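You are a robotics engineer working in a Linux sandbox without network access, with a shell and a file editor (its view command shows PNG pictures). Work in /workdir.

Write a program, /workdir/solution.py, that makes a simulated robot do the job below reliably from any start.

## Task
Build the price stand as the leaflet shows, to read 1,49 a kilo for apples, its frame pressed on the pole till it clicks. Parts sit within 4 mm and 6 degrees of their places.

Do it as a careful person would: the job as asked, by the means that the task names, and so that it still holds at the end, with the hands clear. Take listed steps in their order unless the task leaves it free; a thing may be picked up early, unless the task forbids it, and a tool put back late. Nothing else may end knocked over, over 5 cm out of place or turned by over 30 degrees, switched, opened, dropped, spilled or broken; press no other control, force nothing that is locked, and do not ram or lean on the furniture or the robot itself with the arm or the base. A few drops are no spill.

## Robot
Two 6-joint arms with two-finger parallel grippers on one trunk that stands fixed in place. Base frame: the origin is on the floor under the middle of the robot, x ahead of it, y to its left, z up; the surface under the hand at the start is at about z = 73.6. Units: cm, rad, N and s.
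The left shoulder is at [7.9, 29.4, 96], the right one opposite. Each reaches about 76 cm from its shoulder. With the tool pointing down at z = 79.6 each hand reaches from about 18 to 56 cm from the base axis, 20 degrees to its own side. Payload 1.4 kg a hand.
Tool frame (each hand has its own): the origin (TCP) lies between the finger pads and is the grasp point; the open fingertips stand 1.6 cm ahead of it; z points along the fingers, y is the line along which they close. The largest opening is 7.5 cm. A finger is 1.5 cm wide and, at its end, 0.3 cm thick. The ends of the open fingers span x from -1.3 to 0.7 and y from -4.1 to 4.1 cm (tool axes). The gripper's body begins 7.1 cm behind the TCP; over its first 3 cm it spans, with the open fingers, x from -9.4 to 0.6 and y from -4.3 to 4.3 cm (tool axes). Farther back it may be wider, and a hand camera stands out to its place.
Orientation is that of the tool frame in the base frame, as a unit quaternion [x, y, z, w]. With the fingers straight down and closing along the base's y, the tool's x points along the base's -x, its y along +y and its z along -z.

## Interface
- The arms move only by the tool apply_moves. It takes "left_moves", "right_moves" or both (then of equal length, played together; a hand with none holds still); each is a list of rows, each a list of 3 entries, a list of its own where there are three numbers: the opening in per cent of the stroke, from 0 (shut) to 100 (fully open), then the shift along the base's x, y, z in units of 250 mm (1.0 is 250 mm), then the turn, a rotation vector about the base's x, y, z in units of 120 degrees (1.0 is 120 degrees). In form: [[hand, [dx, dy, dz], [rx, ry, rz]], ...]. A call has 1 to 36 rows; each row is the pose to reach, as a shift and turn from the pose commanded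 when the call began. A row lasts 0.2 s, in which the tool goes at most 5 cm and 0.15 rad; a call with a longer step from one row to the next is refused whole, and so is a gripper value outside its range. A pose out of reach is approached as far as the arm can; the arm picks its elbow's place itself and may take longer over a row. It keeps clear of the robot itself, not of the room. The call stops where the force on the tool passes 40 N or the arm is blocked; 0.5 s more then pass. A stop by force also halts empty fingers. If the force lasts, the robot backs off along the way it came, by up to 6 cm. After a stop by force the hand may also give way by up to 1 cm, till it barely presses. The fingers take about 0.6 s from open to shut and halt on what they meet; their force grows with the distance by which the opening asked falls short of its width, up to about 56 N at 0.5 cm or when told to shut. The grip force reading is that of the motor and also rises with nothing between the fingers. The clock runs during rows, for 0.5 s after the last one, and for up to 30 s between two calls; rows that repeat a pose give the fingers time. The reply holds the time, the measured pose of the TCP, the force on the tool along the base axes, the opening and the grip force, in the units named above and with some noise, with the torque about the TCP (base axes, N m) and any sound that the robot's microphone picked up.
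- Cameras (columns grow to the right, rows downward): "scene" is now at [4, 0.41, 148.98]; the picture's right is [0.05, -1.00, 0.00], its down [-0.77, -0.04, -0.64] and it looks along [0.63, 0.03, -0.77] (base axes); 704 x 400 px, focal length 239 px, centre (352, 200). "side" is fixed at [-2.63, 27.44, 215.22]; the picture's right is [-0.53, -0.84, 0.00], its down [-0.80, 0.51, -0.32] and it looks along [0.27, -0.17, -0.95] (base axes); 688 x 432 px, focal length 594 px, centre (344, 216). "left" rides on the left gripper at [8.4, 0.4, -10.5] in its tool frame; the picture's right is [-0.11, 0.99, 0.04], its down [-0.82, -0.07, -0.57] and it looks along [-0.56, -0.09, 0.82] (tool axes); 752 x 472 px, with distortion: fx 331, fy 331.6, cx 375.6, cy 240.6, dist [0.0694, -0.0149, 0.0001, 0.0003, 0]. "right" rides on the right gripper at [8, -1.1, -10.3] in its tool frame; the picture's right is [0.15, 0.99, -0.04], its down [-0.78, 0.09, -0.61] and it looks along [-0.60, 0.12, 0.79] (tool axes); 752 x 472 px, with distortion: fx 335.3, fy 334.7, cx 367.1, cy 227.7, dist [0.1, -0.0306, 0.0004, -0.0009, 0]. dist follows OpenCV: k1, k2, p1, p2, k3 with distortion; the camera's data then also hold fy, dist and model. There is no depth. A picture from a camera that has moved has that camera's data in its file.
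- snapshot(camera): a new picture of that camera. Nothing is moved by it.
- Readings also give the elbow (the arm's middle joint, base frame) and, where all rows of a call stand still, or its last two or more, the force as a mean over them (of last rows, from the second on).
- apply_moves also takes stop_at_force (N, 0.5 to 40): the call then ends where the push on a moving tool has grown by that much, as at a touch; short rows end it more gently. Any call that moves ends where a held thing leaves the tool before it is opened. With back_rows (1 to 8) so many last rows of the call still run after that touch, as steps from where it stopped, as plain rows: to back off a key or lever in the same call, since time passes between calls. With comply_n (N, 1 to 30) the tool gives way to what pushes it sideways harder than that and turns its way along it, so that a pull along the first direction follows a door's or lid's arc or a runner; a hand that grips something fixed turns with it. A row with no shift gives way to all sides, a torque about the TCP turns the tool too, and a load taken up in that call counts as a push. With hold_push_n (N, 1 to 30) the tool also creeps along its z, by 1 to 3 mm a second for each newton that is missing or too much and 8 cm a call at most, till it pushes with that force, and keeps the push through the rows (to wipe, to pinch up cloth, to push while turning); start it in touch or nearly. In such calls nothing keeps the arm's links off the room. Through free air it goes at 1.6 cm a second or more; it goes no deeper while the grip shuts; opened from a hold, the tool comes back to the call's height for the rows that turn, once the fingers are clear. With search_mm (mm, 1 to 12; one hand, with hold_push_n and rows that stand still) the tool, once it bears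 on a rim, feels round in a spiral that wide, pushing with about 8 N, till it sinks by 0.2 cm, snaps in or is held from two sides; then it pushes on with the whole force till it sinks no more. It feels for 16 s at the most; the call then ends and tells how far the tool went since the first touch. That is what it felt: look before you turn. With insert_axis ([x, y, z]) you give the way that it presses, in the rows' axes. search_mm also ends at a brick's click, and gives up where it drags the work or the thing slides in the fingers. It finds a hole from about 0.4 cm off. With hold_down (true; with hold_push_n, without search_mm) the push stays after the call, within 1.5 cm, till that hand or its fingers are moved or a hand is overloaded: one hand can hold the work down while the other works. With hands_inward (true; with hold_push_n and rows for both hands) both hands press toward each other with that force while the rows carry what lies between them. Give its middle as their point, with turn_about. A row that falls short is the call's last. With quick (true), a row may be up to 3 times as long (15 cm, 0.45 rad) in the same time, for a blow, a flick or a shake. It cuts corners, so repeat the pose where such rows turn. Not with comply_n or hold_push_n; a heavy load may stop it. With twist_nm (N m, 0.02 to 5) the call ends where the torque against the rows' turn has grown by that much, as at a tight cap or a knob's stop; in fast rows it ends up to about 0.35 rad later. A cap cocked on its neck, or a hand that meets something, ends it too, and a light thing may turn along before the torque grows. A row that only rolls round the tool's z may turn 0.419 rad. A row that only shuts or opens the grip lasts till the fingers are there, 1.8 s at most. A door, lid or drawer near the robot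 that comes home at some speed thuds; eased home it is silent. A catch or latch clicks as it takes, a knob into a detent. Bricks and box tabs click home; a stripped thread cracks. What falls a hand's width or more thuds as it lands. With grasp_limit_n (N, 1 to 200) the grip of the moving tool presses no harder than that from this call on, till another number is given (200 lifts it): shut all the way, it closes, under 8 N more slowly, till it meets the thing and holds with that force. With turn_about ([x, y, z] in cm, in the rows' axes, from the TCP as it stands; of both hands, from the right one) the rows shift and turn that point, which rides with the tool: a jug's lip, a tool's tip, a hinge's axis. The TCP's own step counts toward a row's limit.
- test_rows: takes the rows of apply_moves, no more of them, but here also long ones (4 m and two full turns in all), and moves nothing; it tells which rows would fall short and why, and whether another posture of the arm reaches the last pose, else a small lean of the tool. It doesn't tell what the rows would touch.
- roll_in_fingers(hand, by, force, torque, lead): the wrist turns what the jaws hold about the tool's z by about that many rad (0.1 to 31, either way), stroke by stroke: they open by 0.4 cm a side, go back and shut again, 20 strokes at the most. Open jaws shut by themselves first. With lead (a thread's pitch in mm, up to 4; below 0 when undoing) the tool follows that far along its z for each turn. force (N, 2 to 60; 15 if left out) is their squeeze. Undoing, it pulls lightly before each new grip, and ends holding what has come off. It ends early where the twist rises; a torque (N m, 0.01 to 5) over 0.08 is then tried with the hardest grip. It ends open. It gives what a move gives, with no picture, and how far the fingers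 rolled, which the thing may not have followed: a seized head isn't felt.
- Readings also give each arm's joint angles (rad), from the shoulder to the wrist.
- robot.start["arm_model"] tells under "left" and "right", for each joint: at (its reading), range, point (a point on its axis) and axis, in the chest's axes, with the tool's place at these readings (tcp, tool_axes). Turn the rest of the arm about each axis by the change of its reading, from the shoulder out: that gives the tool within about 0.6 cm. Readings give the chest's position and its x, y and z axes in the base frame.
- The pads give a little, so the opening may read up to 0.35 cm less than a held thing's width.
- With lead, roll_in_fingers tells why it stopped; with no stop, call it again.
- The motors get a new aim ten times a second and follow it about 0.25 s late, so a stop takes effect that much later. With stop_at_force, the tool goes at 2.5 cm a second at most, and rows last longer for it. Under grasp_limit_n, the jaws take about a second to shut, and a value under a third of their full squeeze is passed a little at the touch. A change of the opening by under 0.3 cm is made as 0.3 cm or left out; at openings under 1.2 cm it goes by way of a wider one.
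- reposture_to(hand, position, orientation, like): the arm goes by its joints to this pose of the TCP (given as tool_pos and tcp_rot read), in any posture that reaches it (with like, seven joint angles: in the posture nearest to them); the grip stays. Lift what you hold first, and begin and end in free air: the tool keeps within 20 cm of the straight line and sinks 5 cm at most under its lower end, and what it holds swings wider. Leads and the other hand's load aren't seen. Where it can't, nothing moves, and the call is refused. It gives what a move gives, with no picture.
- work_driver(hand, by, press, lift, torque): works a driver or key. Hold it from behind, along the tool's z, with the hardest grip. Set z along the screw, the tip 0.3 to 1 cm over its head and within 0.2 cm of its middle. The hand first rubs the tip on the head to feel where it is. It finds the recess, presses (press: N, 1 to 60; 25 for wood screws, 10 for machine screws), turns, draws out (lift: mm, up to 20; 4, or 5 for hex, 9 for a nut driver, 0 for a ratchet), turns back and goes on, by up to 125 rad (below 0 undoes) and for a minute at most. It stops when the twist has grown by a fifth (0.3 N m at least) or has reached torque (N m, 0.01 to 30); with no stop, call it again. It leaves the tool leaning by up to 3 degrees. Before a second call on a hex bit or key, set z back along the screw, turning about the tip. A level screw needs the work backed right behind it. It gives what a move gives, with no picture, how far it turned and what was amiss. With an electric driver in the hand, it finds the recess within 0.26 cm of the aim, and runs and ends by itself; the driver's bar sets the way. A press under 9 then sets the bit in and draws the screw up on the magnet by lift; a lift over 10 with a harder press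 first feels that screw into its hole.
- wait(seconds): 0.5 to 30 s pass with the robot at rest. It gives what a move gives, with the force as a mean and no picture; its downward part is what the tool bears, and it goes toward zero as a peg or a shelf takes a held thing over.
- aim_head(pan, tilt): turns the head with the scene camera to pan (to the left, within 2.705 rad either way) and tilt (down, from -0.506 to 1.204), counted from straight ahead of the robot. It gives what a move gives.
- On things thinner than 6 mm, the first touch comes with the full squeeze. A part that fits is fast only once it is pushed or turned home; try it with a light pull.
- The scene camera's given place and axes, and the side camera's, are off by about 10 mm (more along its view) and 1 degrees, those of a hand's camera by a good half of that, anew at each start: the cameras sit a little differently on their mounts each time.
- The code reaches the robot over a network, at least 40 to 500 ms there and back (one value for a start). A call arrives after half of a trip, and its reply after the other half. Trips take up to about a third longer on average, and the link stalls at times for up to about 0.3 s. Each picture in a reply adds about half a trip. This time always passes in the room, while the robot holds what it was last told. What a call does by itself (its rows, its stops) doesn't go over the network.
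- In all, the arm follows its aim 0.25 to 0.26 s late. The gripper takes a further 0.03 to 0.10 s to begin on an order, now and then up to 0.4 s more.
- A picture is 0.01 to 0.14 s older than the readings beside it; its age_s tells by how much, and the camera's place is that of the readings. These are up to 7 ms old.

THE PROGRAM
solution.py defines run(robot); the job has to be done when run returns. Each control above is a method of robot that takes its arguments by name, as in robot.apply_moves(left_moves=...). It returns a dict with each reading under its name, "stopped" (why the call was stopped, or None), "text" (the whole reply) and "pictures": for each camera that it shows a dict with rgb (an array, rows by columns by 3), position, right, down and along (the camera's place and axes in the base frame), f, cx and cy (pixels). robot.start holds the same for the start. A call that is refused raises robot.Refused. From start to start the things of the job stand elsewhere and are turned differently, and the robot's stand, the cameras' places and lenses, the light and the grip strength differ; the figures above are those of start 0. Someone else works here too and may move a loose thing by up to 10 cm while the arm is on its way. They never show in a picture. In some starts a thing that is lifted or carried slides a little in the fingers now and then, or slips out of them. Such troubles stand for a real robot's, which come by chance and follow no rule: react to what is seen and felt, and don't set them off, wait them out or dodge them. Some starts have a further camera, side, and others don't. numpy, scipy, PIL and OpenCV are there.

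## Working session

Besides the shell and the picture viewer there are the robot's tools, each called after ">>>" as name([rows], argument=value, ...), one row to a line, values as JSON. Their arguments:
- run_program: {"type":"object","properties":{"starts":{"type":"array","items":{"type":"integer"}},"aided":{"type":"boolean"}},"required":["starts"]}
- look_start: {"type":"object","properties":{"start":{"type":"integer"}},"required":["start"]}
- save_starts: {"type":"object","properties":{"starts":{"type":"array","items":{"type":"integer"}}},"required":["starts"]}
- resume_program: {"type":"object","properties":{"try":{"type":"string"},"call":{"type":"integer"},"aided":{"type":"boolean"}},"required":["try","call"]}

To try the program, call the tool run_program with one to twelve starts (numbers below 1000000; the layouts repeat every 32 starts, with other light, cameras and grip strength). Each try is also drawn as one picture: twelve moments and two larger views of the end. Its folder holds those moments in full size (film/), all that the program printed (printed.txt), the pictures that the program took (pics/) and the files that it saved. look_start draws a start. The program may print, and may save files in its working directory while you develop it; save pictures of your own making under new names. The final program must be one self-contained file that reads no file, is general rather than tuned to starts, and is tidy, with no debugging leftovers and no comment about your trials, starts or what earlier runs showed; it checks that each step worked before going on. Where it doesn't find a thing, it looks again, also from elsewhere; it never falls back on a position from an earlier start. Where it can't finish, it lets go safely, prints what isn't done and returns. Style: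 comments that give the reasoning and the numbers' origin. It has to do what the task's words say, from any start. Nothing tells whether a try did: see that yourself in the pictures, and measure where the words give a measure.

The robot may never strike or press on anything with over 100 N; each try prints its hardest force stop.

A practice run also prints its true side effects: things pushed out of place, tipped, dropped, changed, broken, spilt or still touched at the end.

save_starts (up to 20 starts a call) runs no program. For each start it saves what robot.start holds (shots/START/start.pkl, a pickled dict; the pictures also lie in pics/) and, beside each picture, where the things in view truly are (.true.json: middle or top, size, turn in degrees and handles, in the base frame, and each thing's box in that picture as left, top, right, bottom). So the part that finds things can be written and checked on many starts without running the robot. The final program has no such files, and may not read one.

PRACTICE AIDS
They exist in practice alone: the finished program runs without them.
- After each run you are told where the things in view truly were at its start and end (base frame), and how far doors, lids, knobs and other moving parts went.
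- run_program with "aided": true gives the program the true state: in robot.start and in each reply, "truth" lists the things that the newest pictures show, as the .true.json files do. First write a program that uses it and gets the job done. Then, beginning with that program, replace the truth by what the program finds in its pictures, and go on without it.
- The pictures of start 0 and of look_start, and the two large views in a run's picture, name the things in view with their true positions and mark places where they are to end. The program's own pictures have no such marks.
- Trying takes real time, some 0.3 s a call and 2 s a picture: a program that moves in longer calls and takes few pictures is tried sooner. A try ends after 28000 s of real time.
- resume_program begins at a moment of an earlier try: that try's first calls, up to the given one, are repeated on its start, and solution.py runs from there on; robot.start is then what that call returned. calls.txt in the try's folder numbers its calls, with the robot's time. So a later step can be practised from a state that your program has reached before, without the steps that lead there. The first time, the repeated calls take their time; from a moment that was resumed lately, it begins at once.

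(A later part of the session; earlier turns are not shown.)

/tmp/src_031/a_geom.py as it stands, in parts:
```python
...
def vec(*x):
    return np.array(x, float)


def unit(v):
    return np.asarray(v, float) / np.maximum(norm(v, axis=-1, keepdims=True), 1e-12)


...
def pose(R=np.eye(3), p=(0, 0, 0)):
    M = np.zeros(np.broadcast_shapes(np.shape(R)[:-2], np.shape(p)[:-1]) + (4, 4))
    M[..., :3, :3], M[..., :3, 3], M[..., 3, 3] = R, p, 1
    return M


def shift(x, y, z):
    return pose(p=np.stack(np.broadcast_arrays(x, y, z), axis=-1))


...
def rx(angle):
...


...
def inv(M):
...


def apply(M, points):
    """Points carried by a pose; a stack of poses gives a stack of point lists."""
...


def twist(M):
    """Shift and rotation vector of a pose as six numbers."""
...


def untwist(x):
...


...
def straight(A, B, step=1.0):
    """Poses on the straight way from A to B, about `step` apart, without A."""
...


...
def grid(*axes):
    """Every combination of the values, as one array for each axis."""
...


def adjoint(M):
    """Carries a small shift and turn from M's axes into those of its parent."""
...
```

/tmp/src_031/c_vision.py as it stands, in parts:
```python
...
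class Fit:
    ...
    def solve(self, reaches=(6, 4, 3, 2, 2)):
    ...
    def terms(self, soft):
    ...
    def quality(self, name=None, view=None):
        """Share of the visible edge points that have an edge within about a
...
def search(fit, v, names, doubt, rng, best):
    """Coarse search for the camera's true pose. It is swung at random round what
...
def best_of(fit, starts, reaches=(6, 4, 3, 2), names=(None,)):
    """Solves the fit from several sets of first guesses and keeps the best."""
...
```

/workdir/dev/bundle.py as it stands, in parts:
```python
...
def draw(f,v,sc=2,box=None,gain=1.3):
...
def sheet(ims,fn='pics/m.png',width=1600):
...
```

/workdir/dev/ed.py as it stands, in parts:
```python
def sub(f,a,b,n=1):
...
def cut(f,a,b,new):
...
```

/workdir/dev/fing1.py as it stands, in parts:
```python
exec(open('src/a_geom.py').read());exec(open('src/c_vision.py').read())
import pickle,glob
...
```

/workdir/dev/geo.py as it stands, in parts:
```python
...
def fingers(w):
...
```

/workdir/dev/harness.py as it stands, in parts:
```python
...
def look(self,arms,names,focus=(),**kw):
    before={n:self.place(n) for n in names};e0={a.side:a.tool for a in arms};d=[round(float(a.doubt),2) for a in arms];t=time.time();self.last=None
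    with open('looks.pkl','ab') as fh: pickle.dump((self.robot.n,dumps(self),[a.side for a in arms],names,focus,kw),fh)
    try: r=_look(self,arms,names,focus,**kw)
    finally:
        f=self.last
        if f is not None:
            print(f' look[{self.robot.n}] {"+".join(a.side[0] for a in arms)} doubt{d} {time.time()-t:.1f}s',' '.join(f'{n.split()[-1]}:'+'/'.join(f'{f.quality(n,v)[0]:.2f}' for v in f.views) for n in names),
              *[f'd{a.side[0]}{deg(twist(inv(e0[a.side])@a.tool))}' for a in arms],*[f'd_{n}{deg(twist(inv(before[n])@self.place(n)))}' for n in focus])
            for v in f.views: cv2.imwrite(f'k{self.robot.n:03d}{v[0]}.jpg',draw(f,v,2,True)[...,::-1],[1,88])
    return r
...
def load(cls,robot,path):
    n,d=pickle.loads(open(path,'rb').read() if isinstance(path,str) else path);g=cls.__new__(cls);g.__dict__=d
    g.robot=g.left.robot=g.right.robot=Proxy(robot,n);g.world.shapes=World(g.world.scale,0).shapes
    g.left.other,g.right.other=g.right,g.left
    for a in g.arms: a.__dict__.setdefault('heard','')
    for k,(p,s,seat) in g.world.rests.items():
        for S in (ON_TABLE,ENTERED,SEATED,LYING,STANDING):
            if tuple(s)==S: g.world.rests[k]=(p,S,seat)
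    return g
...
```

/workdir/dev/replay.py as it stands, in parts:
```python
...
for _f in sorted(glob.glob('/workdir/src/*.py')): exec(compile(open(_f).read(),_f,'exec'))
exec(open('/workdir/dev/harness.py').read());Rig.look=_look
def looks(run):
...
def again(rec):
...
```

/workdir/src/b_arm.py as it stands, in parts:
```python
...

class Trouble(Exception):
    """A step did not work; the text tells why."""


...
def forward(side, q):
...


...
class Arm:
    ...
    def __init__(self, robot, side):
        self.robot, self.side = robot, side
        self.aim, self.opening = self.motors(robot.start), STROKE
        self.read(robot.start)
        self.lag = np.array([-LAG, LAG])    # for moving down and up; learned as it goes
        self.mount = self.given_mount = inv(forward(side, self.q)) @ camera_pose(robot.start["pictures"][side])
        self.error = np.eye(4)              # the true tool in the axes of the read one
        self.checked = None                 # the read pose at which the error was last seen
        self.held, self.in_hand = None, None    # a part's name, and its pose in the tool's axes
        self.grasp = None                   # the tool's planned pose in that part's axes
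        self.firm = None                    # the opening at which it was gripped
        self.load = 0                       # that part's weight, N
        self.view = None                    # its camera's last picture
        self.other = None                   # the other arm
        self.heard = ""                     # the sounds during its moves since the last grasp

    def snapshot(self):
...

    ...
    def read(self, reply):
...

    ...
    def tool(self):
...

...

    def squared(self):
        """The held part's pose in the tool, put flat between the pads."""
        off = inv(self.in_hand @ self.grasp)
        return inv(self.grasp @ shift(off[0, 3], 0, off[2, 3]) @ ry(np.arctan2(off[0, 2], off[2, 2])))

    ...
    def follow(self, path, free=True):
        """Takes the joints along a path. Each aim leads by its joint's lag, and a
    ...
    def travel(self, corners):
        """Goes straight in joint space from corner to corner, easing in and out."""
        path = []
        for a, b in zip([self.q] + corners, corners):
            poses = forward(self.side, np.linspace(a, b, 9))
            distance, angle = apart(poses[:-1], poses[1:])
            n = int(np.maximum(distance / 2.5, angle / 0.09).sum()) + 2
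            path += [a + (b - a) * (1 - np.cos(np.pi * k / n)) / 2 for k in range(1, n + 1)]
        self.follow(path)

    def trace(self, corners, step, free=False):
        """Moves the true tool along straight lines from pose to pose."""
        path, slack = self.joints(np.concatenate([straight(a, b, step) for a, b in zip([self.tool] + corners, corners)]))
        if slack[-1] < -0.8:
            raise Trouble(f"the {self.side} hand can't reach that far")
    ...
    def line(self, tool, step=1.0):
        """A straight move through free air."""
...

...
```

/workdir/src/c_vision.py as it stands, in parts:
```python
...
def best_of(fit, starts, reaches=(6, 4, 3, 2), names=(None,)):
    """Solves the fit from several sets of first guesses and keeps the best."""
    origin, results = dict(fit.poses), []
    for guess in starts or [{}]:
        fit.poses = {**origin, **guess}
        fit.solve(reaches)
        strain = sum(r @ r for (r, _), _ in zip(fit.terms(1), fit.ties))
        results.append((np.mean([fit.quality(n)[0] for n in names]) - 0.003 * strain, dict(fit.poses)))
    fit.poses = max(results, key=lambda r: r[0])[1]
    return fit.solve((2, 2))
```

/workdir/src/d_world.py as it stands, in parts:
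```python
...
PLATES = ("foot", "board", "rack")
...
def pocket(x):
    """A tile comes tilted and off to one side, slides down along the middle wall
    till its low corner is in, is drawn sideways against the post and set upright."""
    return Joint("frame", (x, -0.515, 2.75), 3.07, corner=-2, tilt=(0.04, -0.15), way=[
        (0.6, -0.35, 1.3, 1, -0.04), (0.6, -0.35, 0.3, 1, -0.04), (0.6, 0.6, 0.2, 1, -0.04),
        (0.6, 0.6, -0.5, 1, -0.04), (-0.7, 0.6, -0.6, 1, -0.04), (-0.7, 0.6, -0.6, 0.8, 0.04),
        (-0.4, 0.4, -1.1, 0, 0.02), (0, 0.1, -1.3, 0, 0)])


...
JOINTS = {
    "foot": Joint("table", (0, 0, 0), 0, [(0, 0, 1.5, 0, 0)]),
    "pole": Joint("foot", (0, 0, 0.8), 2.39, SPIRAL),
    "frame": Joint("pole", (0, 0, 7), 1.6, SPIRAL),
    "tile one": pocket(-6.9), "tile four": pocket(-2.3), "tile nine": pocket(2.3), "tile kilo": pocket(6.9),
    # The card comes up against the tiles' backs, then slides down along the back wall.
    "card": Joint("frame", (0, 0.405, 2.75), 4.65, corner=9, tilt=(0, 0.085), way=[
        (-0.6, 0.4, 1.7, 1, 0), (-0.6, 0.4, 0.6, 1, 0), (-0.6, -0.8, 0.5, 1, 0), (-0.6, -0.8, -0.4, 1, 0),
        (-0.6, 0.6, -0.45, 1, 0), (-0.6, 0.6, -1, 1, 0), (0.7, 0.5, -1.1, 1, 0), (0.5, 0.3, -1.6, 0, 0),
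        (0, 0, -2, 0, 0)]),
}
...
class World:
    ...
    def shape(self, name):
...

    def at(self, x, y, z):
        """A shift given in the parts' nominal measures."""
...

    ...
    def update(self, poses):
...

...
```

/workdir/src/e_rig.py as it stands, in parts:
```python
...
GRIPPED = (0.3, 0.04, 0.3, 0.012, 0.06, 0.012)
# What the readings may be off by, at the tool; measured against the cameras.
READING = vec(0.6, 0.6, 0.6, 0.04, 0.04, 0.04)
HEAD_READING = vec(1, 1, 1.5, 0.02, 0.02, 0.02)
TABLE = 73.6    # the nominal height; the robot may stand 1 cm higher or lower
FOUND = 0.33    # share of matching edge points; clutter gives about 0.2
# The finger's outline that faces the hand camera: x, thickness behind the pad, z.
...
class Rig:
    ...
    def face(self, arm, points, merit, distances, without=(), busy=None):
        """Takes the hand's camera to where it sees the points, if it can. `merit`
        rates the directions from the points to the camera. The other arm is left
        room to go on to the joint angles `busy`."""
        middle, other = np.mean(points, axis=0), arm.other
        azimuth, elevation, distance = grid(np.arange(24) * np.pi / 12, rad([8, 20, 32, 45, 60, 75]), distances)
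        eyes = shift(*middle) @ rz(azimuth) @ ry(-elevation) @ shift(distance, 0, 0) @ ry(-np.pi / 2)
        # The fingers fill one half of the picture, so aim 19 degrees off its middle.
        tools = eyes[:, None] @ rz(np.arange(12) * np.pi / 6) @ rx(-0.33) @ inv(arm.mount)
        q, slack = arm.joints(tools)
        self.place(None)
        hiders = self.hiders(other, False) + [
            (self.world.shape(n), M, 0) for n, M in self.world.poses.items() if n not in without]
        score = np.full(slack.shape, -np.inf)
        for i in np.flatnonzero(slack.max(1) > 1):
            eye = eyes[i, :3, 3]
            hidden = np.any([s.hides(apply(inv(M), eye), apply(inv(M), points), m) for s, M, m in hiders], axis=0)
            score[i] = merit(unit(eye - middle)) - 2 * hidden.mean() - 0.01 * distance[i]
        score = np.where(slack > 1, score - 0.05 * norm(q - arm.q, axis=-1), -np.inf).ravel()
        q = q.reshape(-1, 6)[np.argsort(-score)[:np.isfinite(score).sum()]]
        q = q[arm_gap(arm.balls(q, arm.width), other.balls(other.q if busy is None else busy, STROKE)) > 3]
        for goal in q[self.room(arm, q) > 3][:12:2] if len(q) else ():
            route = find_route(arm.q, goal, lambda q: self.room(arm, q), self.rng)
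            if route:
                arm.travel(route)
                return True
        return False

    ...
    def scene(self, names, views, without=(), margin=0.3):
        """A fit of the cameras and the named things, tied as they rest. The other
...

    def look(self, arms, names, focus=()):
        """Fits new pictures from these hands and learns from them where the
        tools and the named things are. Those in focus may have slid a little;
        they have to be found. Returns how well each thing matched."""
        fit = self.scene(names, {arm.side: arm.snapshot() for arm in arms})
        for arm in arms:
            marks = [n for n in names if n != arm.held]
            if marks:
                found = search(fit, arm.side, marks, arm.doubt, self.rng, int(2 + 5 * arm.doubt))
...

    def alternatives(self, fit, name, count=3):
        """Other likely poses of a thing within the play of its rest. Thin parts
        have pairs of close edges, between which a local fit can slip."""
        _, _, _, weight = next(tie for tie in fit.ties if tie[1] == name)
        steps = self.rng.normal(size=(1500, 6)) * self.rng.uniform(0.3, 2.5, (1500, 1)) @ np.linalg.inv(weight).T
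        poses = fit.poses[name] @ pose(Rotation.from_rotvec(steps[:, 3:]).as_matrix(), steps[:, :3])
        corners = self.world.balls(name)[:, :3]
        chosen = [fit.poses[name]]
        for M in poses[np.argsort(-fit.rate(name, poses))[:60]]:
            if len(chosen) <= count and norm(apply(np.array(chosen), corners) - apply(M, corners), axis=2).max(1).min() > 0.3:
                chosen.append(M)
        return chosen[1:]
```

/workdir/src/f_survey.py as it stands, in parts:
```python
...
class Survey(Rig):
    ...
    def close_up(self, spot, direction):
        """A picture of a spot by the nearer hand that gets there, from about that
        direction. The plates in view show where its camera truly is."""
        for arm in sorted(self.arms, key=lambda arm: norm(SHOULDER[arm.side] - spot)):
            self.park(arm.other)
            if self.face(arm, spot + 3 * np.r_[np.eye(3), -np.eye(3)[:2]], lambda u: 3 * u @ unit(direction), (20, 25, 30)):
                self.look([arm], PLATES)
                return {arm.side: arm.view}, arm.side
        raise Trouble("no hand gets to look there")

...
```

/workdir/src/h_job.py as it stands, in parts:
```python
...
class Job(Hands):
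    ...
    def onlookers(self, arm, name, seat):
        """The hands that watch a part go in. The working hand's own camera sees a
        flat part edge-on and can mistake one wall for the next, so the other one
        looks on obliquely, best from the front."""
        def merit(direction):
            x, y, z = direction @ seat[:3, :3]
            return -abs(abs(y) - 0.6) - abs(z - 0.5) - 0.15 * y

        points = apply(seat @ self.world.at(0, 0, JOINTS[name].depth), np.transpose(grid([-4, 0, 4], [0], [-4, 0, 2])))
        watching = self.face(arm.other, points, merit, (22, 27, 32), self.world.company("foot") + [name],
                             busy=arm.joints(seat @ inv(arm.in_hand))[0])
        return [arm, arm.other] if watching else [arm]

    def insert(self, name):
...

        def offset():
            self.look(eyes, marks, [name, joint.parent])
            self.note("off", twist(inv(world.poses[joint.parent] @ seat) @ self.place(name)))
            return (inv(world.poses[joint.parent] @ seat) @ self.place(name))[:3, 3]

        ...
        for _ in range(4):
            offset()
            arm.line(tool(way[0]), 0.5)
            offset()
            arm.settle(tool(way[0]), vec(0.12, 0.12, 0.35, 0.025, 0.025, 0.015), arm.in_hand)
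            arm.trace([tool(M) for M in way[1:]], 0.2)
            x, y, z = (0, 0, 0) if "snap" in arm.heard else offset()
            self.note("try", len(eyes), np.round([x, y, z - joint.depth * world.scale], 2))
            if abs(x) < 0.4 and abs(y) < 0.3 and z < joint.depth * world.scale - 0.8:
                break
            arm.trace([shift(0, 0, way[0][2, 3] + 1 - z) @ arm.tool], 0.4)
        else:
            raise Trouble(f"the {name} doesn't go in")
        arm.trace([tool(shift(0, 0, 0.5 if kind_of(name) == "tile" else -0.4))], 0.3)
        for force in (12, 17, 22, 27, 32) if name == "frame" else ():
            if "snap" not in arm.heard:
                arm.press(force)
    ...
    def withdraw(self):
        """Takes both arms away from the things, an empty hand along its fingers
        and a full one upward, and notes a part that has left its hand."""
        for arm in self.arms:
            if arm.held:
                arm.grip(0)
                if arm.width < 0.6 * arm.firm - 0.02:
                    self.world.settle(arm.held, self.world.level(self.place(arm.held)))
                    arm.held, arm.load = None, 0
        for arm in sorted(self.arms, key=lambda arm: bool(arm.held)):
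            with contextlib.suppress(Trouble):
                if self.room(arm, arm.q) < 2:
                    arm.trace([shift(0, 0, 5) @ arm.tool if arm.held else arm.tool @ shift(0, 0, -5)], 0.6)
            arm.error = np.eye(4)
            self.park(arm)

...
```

```bash
cd /workdir; cat > /tmp/e.py <<'E'
exec(open('dev/ed.py').read())
sub('b_arm.py','''        self.held, self.in_hand = None, None  ''','''        self.errors = []                    # joint angles and error, from earlier postures
        self.held, self.in_hand = None, None  ''')
sub('b_arm.py','''    def squared(self):''','''    def likely_error(self):
        """The error to expect in a new posture. It stems mostly from fixed offsets
        of the joints, the tool and the base, which are fitted to those seen so far."""
        def effects(q):
            back = inv(forward(self.side, q))
            joints = twist(back @ forward(self.side, q + 1e-4 * np.eye(6))).T / 1e-4
            return np.c_[joints * [0.01, 0.01, 0.01, 0.02, 0.02, 0.02], np.diag(READING / 4), 0.4 * adjoint(back)[:, :3]]

        scatter = vec(0.3, 0.3, 0.3, 0.008, 0.008, 0.008)[:, None]
        rows = np.vstack([np.c_[effects(q), error] / scatter for q, error in self.errors] + [np.eye(15, 16)])
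        return untwist(effects(self.q) @ np.linalg.lstsq(rows[:, :-1], rows[:, -1], rcond=None)[0])

    def squared(self):''')
sub('b_arm.py','''        self.follow(path)

    def trace(self, corners, step, free=False):
        """Moves the true tool along straight lines from pose to pose."""
        path, slack = self.joints(np.concatenate([straight(a, b, step) for a, b in zip([self.tool] + corners, corners)]))
''','''        if self.doubt < 0.5 and not self.load:
            self.errors.append((self.q, twist(self.error)))
        self.follow(path)
        if self.doubt > 0.9:
            self.error = self.likely_error()

    def trace(self, corners, step, free=False):
        """Moves the true tool along straight lines from pose to pose. It pauses at
        each, since the trailing joints would cut the corner."""
        path, slack = self.joints(np.array([M for a, b in zip([self.tool] + corners, corners)
                                            for M in [*straight(a, b, step), b, b, b]][:-3]))
''')
cut('e_rig.py','# What the readings may be off by','HEAD_READING','')
sub('b_arm.py','''

class Trouble''','''# What the readings may be off by, at the tool; measured against the cameras.
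READING = vec(0.6, 0.6, 0.6, 0.04, 0.04, 0.04)


class Trouble''')
sub('e_rig.py','FOUND = 0.33    # share of matching edge points; clutter gives about 0.2','''# Shares of matching edge points. A right fit gives 0.6 to 0.9, clutter about 0.2,
# and a fit that has slipped by one edge up to 0.45.
SURE, FOUND = 0.62, 0.48''')
cut('e_rig.py','    def look(','    def alternatives','''    def locate(self, fit, arm, doubt):
        """Finds a hand's camera by the things in its own picture and, if the other
        hand looks on, by what that sees of the part in its fingers."""
        v, other, views = arm.side, arm.other.side, fit.views
        marks, riders = [n for n in fit.bodies if n != arm.held], [n for n in (v, arm.held) if n in fit.poses]

        def moved(changes):
            return [{n: change @ fit.poses[n] for n in riders} for change in changes]

        if marks:
            found = [fit.poses[v]] + search(fit, v, marks, doubt, self.rng, int(2 + 5 * doubt))
            fit.views = {v: views[v]}
            best_of(fit, moved(found @ inv(fit.poses[v])), (7, 4, 3), marks)
            fit.views = views
        if len(riders) == len(views) == 2 and doubt > 0.5:
            # The other camera tells the part's direction well, but not its distance.
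            middle, eye = apply(fit.poses[arm.held], self.world.shape(arm.held).middle), fit.poses[other]
            seen = [middle] + [apply(eye @ inv(M), middle) for M in search(fit, other, [arm.held], doubt, self.rng, 1)]
            best_of(fit, moved(shift(*spot - middle + depth * unit(spot - eye[:3, 3]))
                               for spot in seen for depth in np.linspace(-1.8, 1.8, 7)), (6, 3), fit.bodies)

    def look(self, arms, names, focus=()):
        """Fits new pictures from these hands and learns from them where the
        tools and the named things are. Those in focus may have slid a little.
        Each of them has to match, and so has each picture as a whole; if that
        isn't sure, the search is made again more widely."""
        views, results = {arm.side: arm.snapshot() for arm in arms}, []
        for more in (0, 0.8):
            fit = self.scene(names, views)
            for arm in sorted(arms, key=lambda arm: bool(arm.held)):
                self.locate(fit, arm, arm.doubt + more)
            fit.solve((5, 3, 2))
            for name in focus:
                best_of(fit, [{}] + [{name: M} for M in self.alternatives(fit, name, 3, 1 + more)], (3, 2), [name])
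            shares = [fit.quality(name) for name in focus] + [fit.quality(view=v) for v in views]
            results.append((min([share for share, count in shares if count > 10], default=0), fit))
            if results[-1][0] > SURE:
                break
        share, fit = max(results, key=lambda result: result[0])
        self.last, self.shares = fit, [round(float(r[0]), 2) for r in results]
        if share < FOUND:
            raise Trouble(f"the {' and the '.join(focus or names)} can't be seen where expected")
        for arm in self.arms:
            arm.error = inv(forward(arm.side, arm.q)) @ fit.poses[arm.side] @ inv(arm.mount)
            if arm in arms and (len(arms) == 2 or names != [arm.held]):
                arm.checked = forward(arm.side, arm.q)
            if arm.held in names:
                arm.in_hand = inv(arm.tool) @ fit.poses[arm.held]
        self.world.update({name: fit.poses[name] for name in names})

''')
sub('e_rig.py','def alternatives(self, fit, name, count=3):','def alternatives(self, fit, name, count, spread=1):')
sub('e_rig.py','self.rng.uniform(0.3, 2.5, (1500, 1))','self.rng.uniform(0.3, 2.5 * spread, (1500, 1))')
sub('f_survey.py','''                self.look([arm], PLATES)
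''','''                with contextlib.suppress(Trouble):
                    self.look([arm], PLATES)
''')
cut('c_vision.py','''    """Solves the fit from several''',None,'''    """Solves the fit from several sets of first guesses and keeps the best: each
    named thing counts alike, with the matches that it has beyond chance."""
    origin, results = dict(fit.poses), []
    for guess in starts:
        fit.poses = {**origin, **guess}
        fit.solve(reaches)
        strain = sum(r @ r for (r, _), _ in zip(fit.terms(1), fit.ties))
        results.append(([fit.quality(n) for n in names], strain, fit.poses))
    qualities, strains, poses = zip(*results)
    share, count = np.transpose(qualities)
    matches = (share - 0.3) * count / (count.max(1, keepdims=True) + 8)
    fit.poses = poses[np.argmax(matches.mean(0) - 0.003 * np.array(strains))]
    return fit.solve((2, 2))


''')
sub('d_world.py','''corner=-2, tilt=(0.04, -0.15), way=[
        (0.6, -0.35, 1.3, 1, -0.04), (0.6, -0.35, 0.3, 1, -0.04), (0.6, 0.6, 0.2, 1, -0.04),
        (0.6, 0.6, -0.5, 1, -0.04), (-0.7, 0.6, -0.6, 1, -0.04), (-0.7, 0.6, -0.6, 0.8, 0.04),
        (-0.4, 0.4, -1.1, 0, 0.02), (0, 0.1, -1.3, 0, 0)])''','''corner=-2, tilt=(0.04, -0.2), way=[
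        (0.75, -0.3, 1.3, 1, -0.04), (0.75, -0.3, -0.15, 1, -0.04), (0.75, 0.6, -0.25, 1, -0.04),
        (0.6, 0.6, -0.65, 1, -0.04), (-0.7, 0.6, -0.7, 1, -0.04), (-0.7, 0.6, -0.65, 0.65, 0.04),
        (-0.4, 0.4, -1.2, 0, 0.02), (0, 0.1, -1.6, 0, 0)])''')
sub('d_world.py','''        (-0.6, 0.4, 1.7, 1, 0), (-0.6, 0.4, 0.6, 1, 0), (-0.6, -0.8, 0.5, 1, 0), (-0.6, -0.8, -0.4, 1, 0),
        (-0.6, 0.6, -0.45, 1, 0), (-0.6, 0.6, -1, 1, 0), (0.7, 0.5, -1.1, 1, 0), (0.5, 0.3, -1.6, 0, 0),
        (0, 0, -2, 0, 0)]),''','''        (-0.8, 0.15, 1.8, 1, 0), (-0.8, 0.15, -0.2, 1, 0), (-0.8, -0.8, -0.3, 1, 0), (-0.8, -0.8, -0.9, 1, 0),
        (-0.8, 0.6, -0.95, 1, 0), (-0.8, 0.6, -1.4, 1, 0), (0.7, 0.5, -1.45, 1, 0), (0.5, 0.3, -1.8, 0, 0),
        (0, 0, -2.2, 0, 0)]),''')
sub('e_rig.py','''        score = np.where(slack > 1, score - 0.05''','''        x, y, z = np.moveaxis(apply(inv(tools @ arm.mount), points), -1, 0)
        score -= 2 * np.mean((abs(x) > z) | (y < -0.62 * z) | (y > 0.05 * z), axis=-1)    # out of the free half
        score = np.where(slack > 1, score - 0.05''')
sub('e_rig.py','rx(-0.33)','rx(-0.29)');sub('e_rig.py','aim 19 degrees','aim 17 degrees')
sub('h_job.py','''        points = apply(seat @ self.world.at(0, 0, JOINTS[name].depth), np.transpose(grid([-4, 0, 4], [0], [-4, 0, 2])))
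        watching = self.face(arm.other, points, merit, (22, 27, 32),''','''        half, _, height = self.world.shape(name).hi.max(0)
        points = apply(seat @ self.world.at(0, 0, JOINTS[name].depth), np.transpose(grid([-half, 0, half], [0], [-4, 1, height])))
        watching = self.face(arm.other, points, merit, (23, 28, 33, 38),''')
sub('h_job.py','''            offset()
            arm.line(tool(way[0]), 0.5)''','''            offset()
            arm.line(tool(way[0]), 0.5)''')
sub('h_job.py','z < joint.depth * world.scale - 0.8','z < joint.depth * world.scale - 0.9')
s=open('dev/harness.py').read()
s=s.replace("doubt{d} {time.time()-t:.1f}s'","doubt{d} {time.time()-t:.1f}s S{self.shares}'").replace("a.__dict__.setdefault('heard','')","a.__dict__.setdefault('errors',[])")
open('dev/harness.py','w').write(s)
E
python3 /tmp/e.py; cat > dev/rp.py <<'E'
exec(open('dev/replay.py').read());ims=[]
for a in sys.argv[1:]:
    r,n=a.split(':');rec=looks('*'+r)[int(n)];t=time.time();g=again(rec);f=g.last
    print(a,g.shares,'%.0fs'%(time.time()-t),' '.join(f'{n.split()[-1]}:'+'/'.join(f'{f.quality(n,v)[0]:.2f}' for v in f.views) for n in rec[3]),*([(inv(f.poses[rec[4][1]])@f.poses[rec[4][0]])[:3,3]] if len(rec[4])==2 else []))
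    for v in f.views: im=draw(f,v,2,True);s=min(380/im.shape[0],600/im.shape[1]);ims.append(cv2.resize(im,None,fx=s,fy=s,interpolation=cv2.INTER_AREA))
sheet(ims,width=1800)
E
python3 dev/rp.py 131:318 132:301 132:321 135:233 135:248 141:257 142:62 129:97 133:164
```

```text
TROUBLE the card and the frame can't be seen where expected
131:318 [0.31, 0.29] 7s foot:0.00/0.28 pole:0.00/0.34 frame:0.19/0.30 one:0.00/0.12 four:0.00/0.14 nine:0.00/0.49 kilo:0.00/0.44 card:0.81/0.64 [ 0.52  0.09 12.8 ]
132:301 [0.72] 1s rack:0.70 kilo:0.87 six:0.00 seven:0.00
TROUBLE the tile kilo and the frame can't be seen where expected
132:321 [0.19, 0.14] 6s foot:0.94/0.18 pole:0.00/0.10 frame:0.68/0.17 one:0.00/0.00 four:0.31/0.46 nine:0.91/0.12 kilo:0.71/0.27 [ 6.84 -1.32  9.97]
135:233 [0.37, 0.58] 1s board:0.57 card:0.62
135:248 [0.63] 3s foot:0.91/0.51 pole:0.00/0.56 frame:0.00/0.69 one:0.00/0.81 four:0.00/0.44 nine:0.00/0.39 kilo:0.00/0.52 card:0.84/0.79 [-0.08  1.75 11.61]
TROUBLE the card and the frame can't be seen where expected
141:257 [0.42, 0.44] 7s foot:0.00/0.41 pole:0.00/0.10 frame:0.70/0.43 one:0.00/0.44 four:0.00/0.32 nine:0.29/0.47 kilo:0.63/0.59 card:0.85/0.87 [-0.67 -0.41 12.42]
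TROUBLE the frame can't be seen where expected
142:62 [0.26, 0.26] 1s frame:0.26
129:97 [0.46, 0.59] 0s frame:0.59
133:164 [0.52, 0.53] 2s rack:0.66 four:0.53 nine:0.00 kilo:0.76 six:0.79 seven:0.72
```

```bash
cd /workdir && ls && wc -l src/*.py && cat src/a_geom.py
```

```text
__pycache__
dev
pics
runs
shots
solution.py
src
start0
tab.py
tab2.py
  114 src/a_geom.py
  299 src/b_arm.py
  367 src/c_vision.py
  247 src/d_world.py
  223 src/e_rig.py
  296 src/f_survey.py
  180 src/g_hands.py
  180 src/h_job.py
 1906 total
import contextlib
import itertools

import cv2
import numpy as np
from scipy.spatial import ConvexHull
from scipy.spatial.transform import Rotation

# ------------------------------------------------------------------ geometry
# Lengths are in cm, angles in rad, and a pose is a 4 x 4 matrix. Most helpers
# take whole stacks of them, since the planners try many at once.

rad = np.radians
norm = np.linalg.norm
UP = np.array([0.0, 0.0, 1.0])


def vec(*x):
    return np.array(x, float)


def unit(v):
    return np.asarray(v, float) / np.maximum(norm(v, axis=-1, keepdims=True), 1e-12)


def wrap(a, period=2 * np.pi):
    return (a + period / 2) % period - period / 2


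def pose(R=np.eye(3), p=(0, 0, 0)):
    M = np.zeros(np.broadcast_shapes(np.shape(R)[:-2], np.shape(p)[:-1]) + (4, 4))
    M[..., :3, :3], M[..., :3, 3], M[..., 3, 3] = R, p, 1
    return M


def shift(x, y, z):
    return pose(p=np.stack(np.broadcast_arrays(x, y, z), axis=-1))


def spin(axis, angle):
    c, s, i, j = np.cos(angle), np.sin(angle), (axis + 1) % 3, (axis + 2) % 3
    M = np.tile(np.eye(4), np.shape(angle) + (1, 1))
    M[..., i, i], M[..., j, j], M[..., j, i], M[..., i, j] = c, c, s, -s
    return M


def rx(angle):
    return spin(0, angle)


def ry(angle):
    return spin(1, angle)


def rz(angle):
    return spin(2, angle)


def turn(v, about=(0, 0, 0)):
    """The turn by a rotation vector about a point."""
    R = cv2.Rodrigues(np.asarray(v, float))[0]
    return pose(R, about - R @ about)


def inv(M):
    R = np.swapaxes(M[..., :3, :3], -1, -2)
    return pose(R, -(R @ M[..., :3, 3:])[..., 0])


def apply(M, points):
    """Points carried by a pose; a stack of poses gives a stack of point lists."""
    moved = np.asarray(points, float) @ np.swapaxes(M[..., :3, :3], -1, -2)
    return moved + (M[..., None, :3, 3] if M.ndim > 2 else M[:3, 3])


def twist(M):
    """Shift and rotation vector of a pose as six numbers."""
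    return np.concatenate([M[..., :3, 3], Rotation.from_matrix(M[..., :3, :3]).as_rotvec()], axis=-1)


def untwist(x):
    return pose(turn(x[3:])[:3, :3], x[:3])


def apart(A, B):
    """Distance and angle between two poses."""
    x = twist(inv(A) @ B)
    return norm(x[..., :3], axis=-1), norm(x[..., 3:], axis=-1)


def straight(A, B, step=1.0):
    """Poses on the straight way from A to B, about `step` apart, without A."""
    distance, angle = apart(A, B)
    n = int(max(distance, 25 * angle) / step) + 1
    return np.array([A @ untwist(twist(inv(A) @ B) * k / n) for k in range(1, n + 1)])


def yaw_of(M):
    return np.arctan2(M[..., 1, 0], M[..., 0, 0])


def grid(*axes):
    """Every combination of the values, as one array for each axis."""
    return [a.ravel().astype(float) for a in np.meshgrid(*axes, indexing="ij")]


def adjoint(M):
    """Carries a small shift and turn from M's axes into those of its parent."""
    A = np.zeros((6, 6))
    A[:3, :3] = A[3:, 3:] = M[:3, :3]
    A[:3, 3:] = np.cross(M[:3, 3], M[:3, :3].T).T
    return A
```

```bash
cd /workdir && cat src/b_arm.py
```

```text
# ------------------------------------------------------------------ the arms
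# Link lengths and joint ranges are those of robot.start["arm_model"], counted
# from the upright arm: base turn, shoulder, elbow, wrist pitch, yaw and roll.

SHOULDER = {"left": vec(6, 30, 96), "right": vec(6, -30, 96)}
UPPER, FORE, CRANK = 26.4, np.hypot(6, 24.5), np.arctan2(6, 24.5)
WRIST, TCP = 7.4, vec(4.4, 0, 16.63)
LOWEST = vec(-2.0, -1.536, CRANK + 0.1, -1.536, -1.536, -2.059)
HIGHEST = vec(2.0, 2.059, 3.054, 1.536, 1.536, 2.059)
STROKE = 7.5
DOWN = ry(np.pi)
# Each joint is a spring with dry friction: it rests about LAG short of its aim,
# and cannot step less than STICK. SPRING is its stiffness in N cm per rad.
LAG = vec(0.01, 0.031, 0.021, 0.025, 0.021, 0.016)
STICK = 0.004
SPRING = vec(8000, 8000, 8000, 1000, 1000, 1000)
# The readings are the motors'. By the cameras, a link trails its motor by FLEX of
# the motor's own lag, and by PLAY where gravity doesn't take the backlash up.
FLEX, PLAY = 0.07, vec(0.0025, 0, 0, 0.001, 0.0015, 0.0015)
# What the readings may be off by, at the tool; measured against the cameras.
READING = vec(0.6, 0.6, 0.6, 0.04, 0.04, 0.04)


class Trouble(Exception):
    """A step did not work; the text tells why."""


def links(side, q):
    """Poses of upper arm, forearm, wrist link and tool."""
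    a, b, c, d, e, f = np.moveaxis(q, -1, 0)
    upper = shift(*SHOULDER[side]) @ rz(a) @ shift(2, 0, 0) @ ry(b)
    fore = upper @ shift(0, 0, UPPER) @ ry(c)
    wrist = fore @ shift(-6, 0, 24.5) @ ry(d)
    return upper, fore, wrist, wrist @ shift(0, 0, WRIST) @ rx(e) @ rz(f) @ shift(*TCP)


def forward(side, q):
    return links(side, q)[3]


def inverse(side, M):
    """Joint angles for a tool pose, and their slack: how far they stay from the
    joints' ends and from the stretched arm, in cm of the tool's way."""
    x, y, z = np.moveaxis(M[..., :3, 3] - M[..., :3, :3] @ TCP - SHOULDER[side], -1, 0)
    a = np.arctan2(y, x)
    N = rz(-a) @ M
    pitch = np.arctan2(N[..., 0, 2], N[..., 2, 2]) % (2 * np.pi)
    out, up = np.hypot(x, y) - 2 - WRIST * np.sin(pitch), z - WRIST * np.cos(pitch)
    bend = np.arccos(np.clip((out ** 2 + up ** 2 - UPPER ** 2 - FORE ** 2) / (2 * UPPER * FORE), -1, 1))
    b = np.arctan2(out, up) - np.arctan2(FORE * np.sin(bend), UPPER + FORE * np.cos(bend))
    q = np.stack([a, b, bend + CRANK, pitch - b - bend - CRANK, -np.arcsin(np.clip(N[..., 1, 2], -1, 1)),
                  np.arctan2(N[..., 1, 0], N[..., 1, 1])], axis=-1)
    room = 20 * (np.minimum(q - LOWEST, HIGHEST - q) - LAG)
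    room[..., 2] = np.minimum(UPPER + FORE - 0.15 - np.hypot(out, up), 20 * (HIGHEST[2] - q[..., 2]))
    return q, room.min(-1)


def friction(q):
    """The shoulder's friction grows with the arm's leverage on it."""
    return vec(1, 0.65 + 0.63 * max(np.sin(q[1]), -0.2), 1, 1, 1, 1)


def finger_corners(width):
    """One finger as two convex pieces, measured in the hand camera's pictures:
    x, thickness behind the pad and z in the tool's axes."""
    waist = [[0.76, 0, -1.4], [0.76, 0.62, -1.4], [-2.9, 0, -1.4], [-2.9, 0.4, -1.4]]
    tip = [[x, y, 1.57] for x in (-0.55, 0.55) for y in (0, 0.28)] + [[-1.8, 0, 0.15], [-1.8, 0.3, 0.15]]
    root = [[0.92, 2.1, -5.1], [0.8, 2.4, -7], [0.8, 0, -7], [-6.6, 0, -7], [-6.6, 1.5, -7]]
    return [np.array(piece + waist) + [0, width / 2, 0] for piece in (tip, root)]


# Balls (x, y, z, radius) that cover the links, sized from the head camera's
# pictures with up to 1 cm to spare. A finger's y counts from its pad.
LINK_BALLS = [[[0, 0, 13, 5], [0, 0, 20, 5.5]],
              [[-2, 0, 0, 7.5], [-6, 0, 7, 5.5], [-6, 0, 13, 5], [-6, 0, 19, 5]],
              [[0, 0, 0, 5.5], [0, 0, WRIST, 5], [-4.3, 0, WRIST, 5.2]]]
BODY_BALLS = [[-4.4, 0, -13, 4.5]] + [[x, y, -9.6, 3.2] for x in (-1.8, -7) for y in (-2, 2)]
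FINGER_BALLS = [[0.3, 0.1, 1.35, 0.27], [-0.35, 0.1, 1.35, 0.27], [0.3, 0.15, 0.5, 0.35], [-1.1, 0.1, 0.5, 0.35],
                [0.3, 0.25, -0.6, 0.4], [-0.9, 0.2, -0.6, 0.4], [-2, 0.2, -0.6, 0.4],
                [0.3, 0.45, -2, 0.55], [-1.2, 0.4, -2, 0.55], [-2.7, 0.4, -2, 0.55],
                [0, 0.8, -3.6, 0.85], [-1.7, 0.7, -3.6, 0.85], [-3.5, 0.6, -3.6, 0.85],
                [-0.4, 1.3, -5.7, 1.3], [-2.8, 1.2, -5.7, 1.3], [-5, 1.1, -5.7, 1.3],
                [-0.8, 1.2, -8, 1.7], [-4.2, 1.2, -8, 1.7], [-7.5, 1.2, -8, 1.7]]


def placed(M, balls):
    balls = np.asarray(balls, float)
    centres = apply(M, balls[:, :3])
    return np.concatenate([centres, np.broadcast_to(balls[:, 3:], centres.shape[:-1] + (1,))], axis=-1)


class Arm:
    """One arm: what it was told, where it reads to be and where it truly is."""

    def __init__(self, robot, side):
        self.robot, self.side = robot, side
        self.aim, self.opening = self.motors(robot.start), STROKE
        self.read(robot.start)
        self.lag = np.array([-LAG, LAG])    # for moving down and up; learned as it goes
        self.mount = self.given_mount = inv(forward(side, self.q)) @ camera_pose(robot.start["pictures"][side])
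        self.error = np.eye(4)              # the true tool in the axes of the read one
        self.checked = None                 # the read pose at which the error was last seen
        self.errors = []                    # joint angles and error, from earlier postures
        self.held, self.in_hand = None, None    # a part's name, and its pose in the tool's axes
        self.grasp = None                   # the tool's planned pose in that part's axes
        self.firm = None                    # the opening at which it was gripped
        self.load = 0                       # that part's weight, N
        self.view = None                    # its camera's last picture
        self.other = None                   # the other arm
        self.heard = ""                     # the sounds during its moves since the last grasp

    def snapshot(self):
        self.view = View(self.robot.snapshot(camera=self.side)["pictures"][self.side])
        return self.view

    def motors(self, reply):
        R = Rotation.from_quat(reply[self.side + "_tcp_rot"]).as_matrix()
        return inverse(self.side, pose(R, reply[self.side + "_tool_pos"]))[0]

    def read(self, reply):
        lead = self.aim - self.motors(reply)
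        self.q = self.aim - (1 + FLEX) * lead - PLAY * np.clip(1.5 * lead / LAG, -1, 1)
        self.width = reply[self.side + "_width"]

    @property
    def tool(self):
        return forward(self.side, self.q) @ self.error

    @property
    def camera(self):
        return self.tool @ self.mount

    @property
    def doubt(self):
        """How much of the readings' error may be new since it was last seen."""
        if self.checked is None:
            return 2.0      # at first the things' places are as unsure
        distance, angle = apart(self.checked, forward(self.side, self.q))
        return min(0.2 + distance / 25 + angle / 0.8, 1.0)

    def likely_error(self):
        """The error to expect in a new posture. It stems mostly from fixed offsets
        of the joints, the tool and the base, which are fitted to those seen so far."""
        def effects(q):
            back = inv(forward(self.side, q))
            joints = twist(back @ forward(self.side, q + 1e-4 * np.eye(6))).T / 1e-4
            return np.c_[joints * [0.01, 0.01, 0.01, 0.02, 0.02, 0.02], np.diag(READING / 4), 0.4 * adjoint(back)[:, :3]]

        scatter = vec(0.3, 0.3, 0.3, 0.008, 0.008, 0.008)[:, None]
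        rows = np.vstack([np.c_[effects(q), error] / scatter for q, error in self.errors] + [np.eye(15, 16)])
        return untwist(effects(self.q) @ np.linalg.lstsq(rows[:, :-1], rows[:, -1], rcond=None)[0])

    def squared(self):
        """The held part's pose in the tool, put flat between the pads."""
        off = inv(self.in_hand @ self.grasp)
        return inv(self.grasp @ shift(off[0, 3], 0, off[2, 3]) @ ry(np.arctan2(off[0, 2], off[2, 2])))

    def joints(self, tool):
        return inverse(self.side, tool @ inv(self.error))

    def hand(self, tool, width, load=()):
        """The hand's balls at a tool pose, with those of a load in the tool's axes."""
        lens = apply(self.mount, [0, 0, -0.8])
        parts = [placed(tool, [*BODY_BALLS, [*lens, 2.6], [*(lens + [0, 0, -10]) / 2, 1.5], *load])]
        parts += [placed(tool @ shift(0, s * width / 2, 0), np.array(FINGER_BALLS) * [1, s, 1, 1]) for s in (1, -1)]
        return np.concatenate(parts, axis=-2)

    def balls(self, q, width, load=()):
        """Nine balls for the links, seven for the hand's body, then the rest."""
        *arm, tool = links(self.side, q)
        parts = [placed(M, balls) for M, balls in zip(arm, LINK_BALLS)]
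        return np.concatenate(parts + [self.hand(tool @ self.error, width, load)], axis=-2)

    def send(self, aims):
        """Plays joint aims as rows, split where they would be too long."""
        aims = np.clip(aims, LOWEST + 0.003, HIGHEST - 0.003)
        while len(aims):
            rows = [self.aim]
            for aim in aims:
                distance, angle = apart(forward(self.side, rows[-1]), forward(self.side, aim))
                rows += list(np.linspace(rows[-1], aim, int(max(distance / 4.2, angle / 0.13)) + 2)[1:])
            start, goals = forward(self.side, self.aim), forward(self.side, np.array(rows[1:37]))
            shifts, turns = (goals - start)[:, :3, 3] / 25, twist(goals @ inv(start))[:, 3:] / rad(120)
            moves = [[100 * self.opening / STROKE, s.tolist(), t.tolist()] for s, t in zip(shifts, turns)]
            reply = self.robot.apply_moves(**{self.side + "_moves": moves})
            self.aim, aims = rows[:37][-1], rows[37:]
            self.heard += str(reply.get("heard", ""))
            self.read(reply)
            if reply["stopped"] or "out of reach" in reply["text"]:
                short = reply["stopped"] or np.abs(self.aim - self.q).max() > 0.2
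                self.reset(reply)
                self.other.reset(reply)
                if short:
                    raise Trouble(f"the {self.side} arm was stopped ({reply['stopped'] or 'out of reach'})")

    def reset(self, reply):
        """A stop, or a row that falls short, changes the poses from which both
        arms' rows count. So the present pose is commanded outright."""
        self.aim = np.clip(self.motors(reply), LOWEST + 0.01, HIGHEST - 0.01)
        M = forward(self.side, self.aim)
        with contextlib.suppress(self.robot.Refused):
            reply = self.robot.reposture_to(hand=self.side, position=M[:3, 3].tolist(), like=reply[self.side + "_joint angles"],
                                            orientation=Rotation.from_matrix(M[:3, :3]).as_quat().tolist())
        self.read(reply)

    def bend(self, q, force):
        """How far the aims must lead for the tool to push upward with that force."""
        levers = (forward(self.side, q + 1e-4 * np.eye(6)) - forward(self.side, q))[:, 2, 3] / 1e-4
        return (1 + FLEX) * force * levers / SPRING

    def follow(self, path, free=True):
        """Takes the joints along a path. Each aim leads by its joint's lag, and a
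        joint with next to nothing to do is left stuck. A move through free air
        shows the lags anew."""
        aims, at, way = [], self.q.copy(), np.zeros(6, int)
        lag = self.lag * friction(at)
        lead = np.clip(self.aim - at - self.bend(at, self.load), *(0.7 * lag + 0.3 * lag[::-1]))
        for q in path:
            moves = np.abs(q - at) > 0.75 * STICK
            rising = (q > at).astype(int)
            extra = 0.2 * (2 * rising - 1) * np.abs(self.bend(q, self.load))    # a load adds friction
            lead = np.where(moves, self.lag[rising, range(6)] * friction(q) + extra, lead)
            if not aims:    # take up the slack first, so that all joints start together
                aims.append(at + 0.8 * lead + self.bend(at, self.load))
            at, way = np.where(moves, q, at), np.where(moves, 2 * rising - 1, way)
            aims.append(at + lead + self.bend(q, self.load))
        self.send(aims + aims[-1:])
        if free and not self.load:
            for j in np.flatnonzero(way):
                self.lag[int(way[j] > 0), j] += 0.5 * np.clip(at[j] - self.q[j], -0.015, 0.015)
            self.lag = np.clip(self.lag, [-1.8 * LAG, 0.3 * LAG], [-0.3 * LAG, 1.8 * LAG])

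    def press(self, force):
        """Pushes straight down with that force and lets up again."""
        bend, lag = self.bend(self.q, -force), self.lag * friction(self.q)
        lead = np.where(np.abs(bend) > STICK, lag[(bend > 0).astype(int), range(6)], lag.mean(0))
        self.send([self.q + lead + share * bend for share in (0, 0.25, 0.5, 0.75, 1, 1, 1, 1, 0.5)]
                  + [self.q + lag.mean(0)] * 2)

    def travel(self, corners):
        """Goes straight in joint space from corner to corner, easing in and out."""
        path = []
        for a, b in zip([self.q] + corners, corners):
            poses = forward(self.side, np.linspace(a, b, 9))
            distance, angle = apart(poses[:-1], poses[1:])
            n = int(np.maximum(distance / 2.5, angle / 0.09).sum()) + 2
            path += [a + (b - a) * (1 - np.cos(np.pi * k / n)) / 2 for k in range(1, n + 1)]
        if self.doubt < 0.5 and not self.load:
            self.errors.append((self.q, twist(self.error)))
        self.follow(path)
        if self.doubt > 0.9:
            self.error = self.likely_error()

    def trace(self, corners, step, free=False):
        """Moves the true tool along straight lines from pose to pose. It pauses at
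        each, since the trailing joints would cut the corner."""
        path, slack = self.joints(np.array([M for a, b in zip([self.tool] + corners, corners)
                                            for M in [*straight(a, b, step), b, b, b]][:-3]))
        if slack[-1] < -0.8:
            raise Trouble(f"the {self.side} hand can't reach that far")
        self.follow(path, free)

    def line(self, tool, step=1.0):
        """A straight move through free air."""
        self.trace([tool], step, free=True)

    def settle(self, tool, tolerance, at=np.eye(4)):
        """Brings the tool within a tolerance: three lengths and three angles, of
        the pose `at` that rides on it. Stuck joints stay put exactly, so each try
        moves only the set of joints that promises the least miss, counting 2 mrad
        of scatter for every joint that moves."""
        for _ in range(5):
            back = inv(self.tool @ at)
            miss = twist(back @ tool @ at) / tolerance
            if norm(miss) < 1:
                return
            J = (twist(back @ forward(self.side, self.q + 1e-4 * np.eye(6)) @ self.error @ at) / tolerance).T / 1e-4
            options = [(miss @ miss, np.zeros(6))]
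            for chosen in map(np.array, itertools.product((False, True), repeat=6)):
                step = np.zeros(6)
                step[chosen] = np.linalg.lstsq(J[:, chosen], miss, rcond=None)[0]
                inside = (self.q + step > LOWEST + LAG) & (self.q + step < HIGHEST - LAG)
                if np.all((np.abs(step) > STICK)[chosen]) and np.all(inside[chosen]):
                    options.append((np.sum((J @ step - miss) ** 2) + np.sum((0.002 * J[:, chosen]) ** 2), step))
            step = min(options, key=lambda option: option[0])[1]
            if not step.any():
                return
            self.follow([self.q + step])

    def grip(self, opening):
        self.opening = float(np.clip(opening, 0, STROKE))
        self.follow([self.q])


def camera_pose(picture):
    U, _, V = np.linalg.svd(np.stack([picture[k] for k in ("right", "down", "along")], axis=1))
    return pose(U @ V, picture["position"])
```

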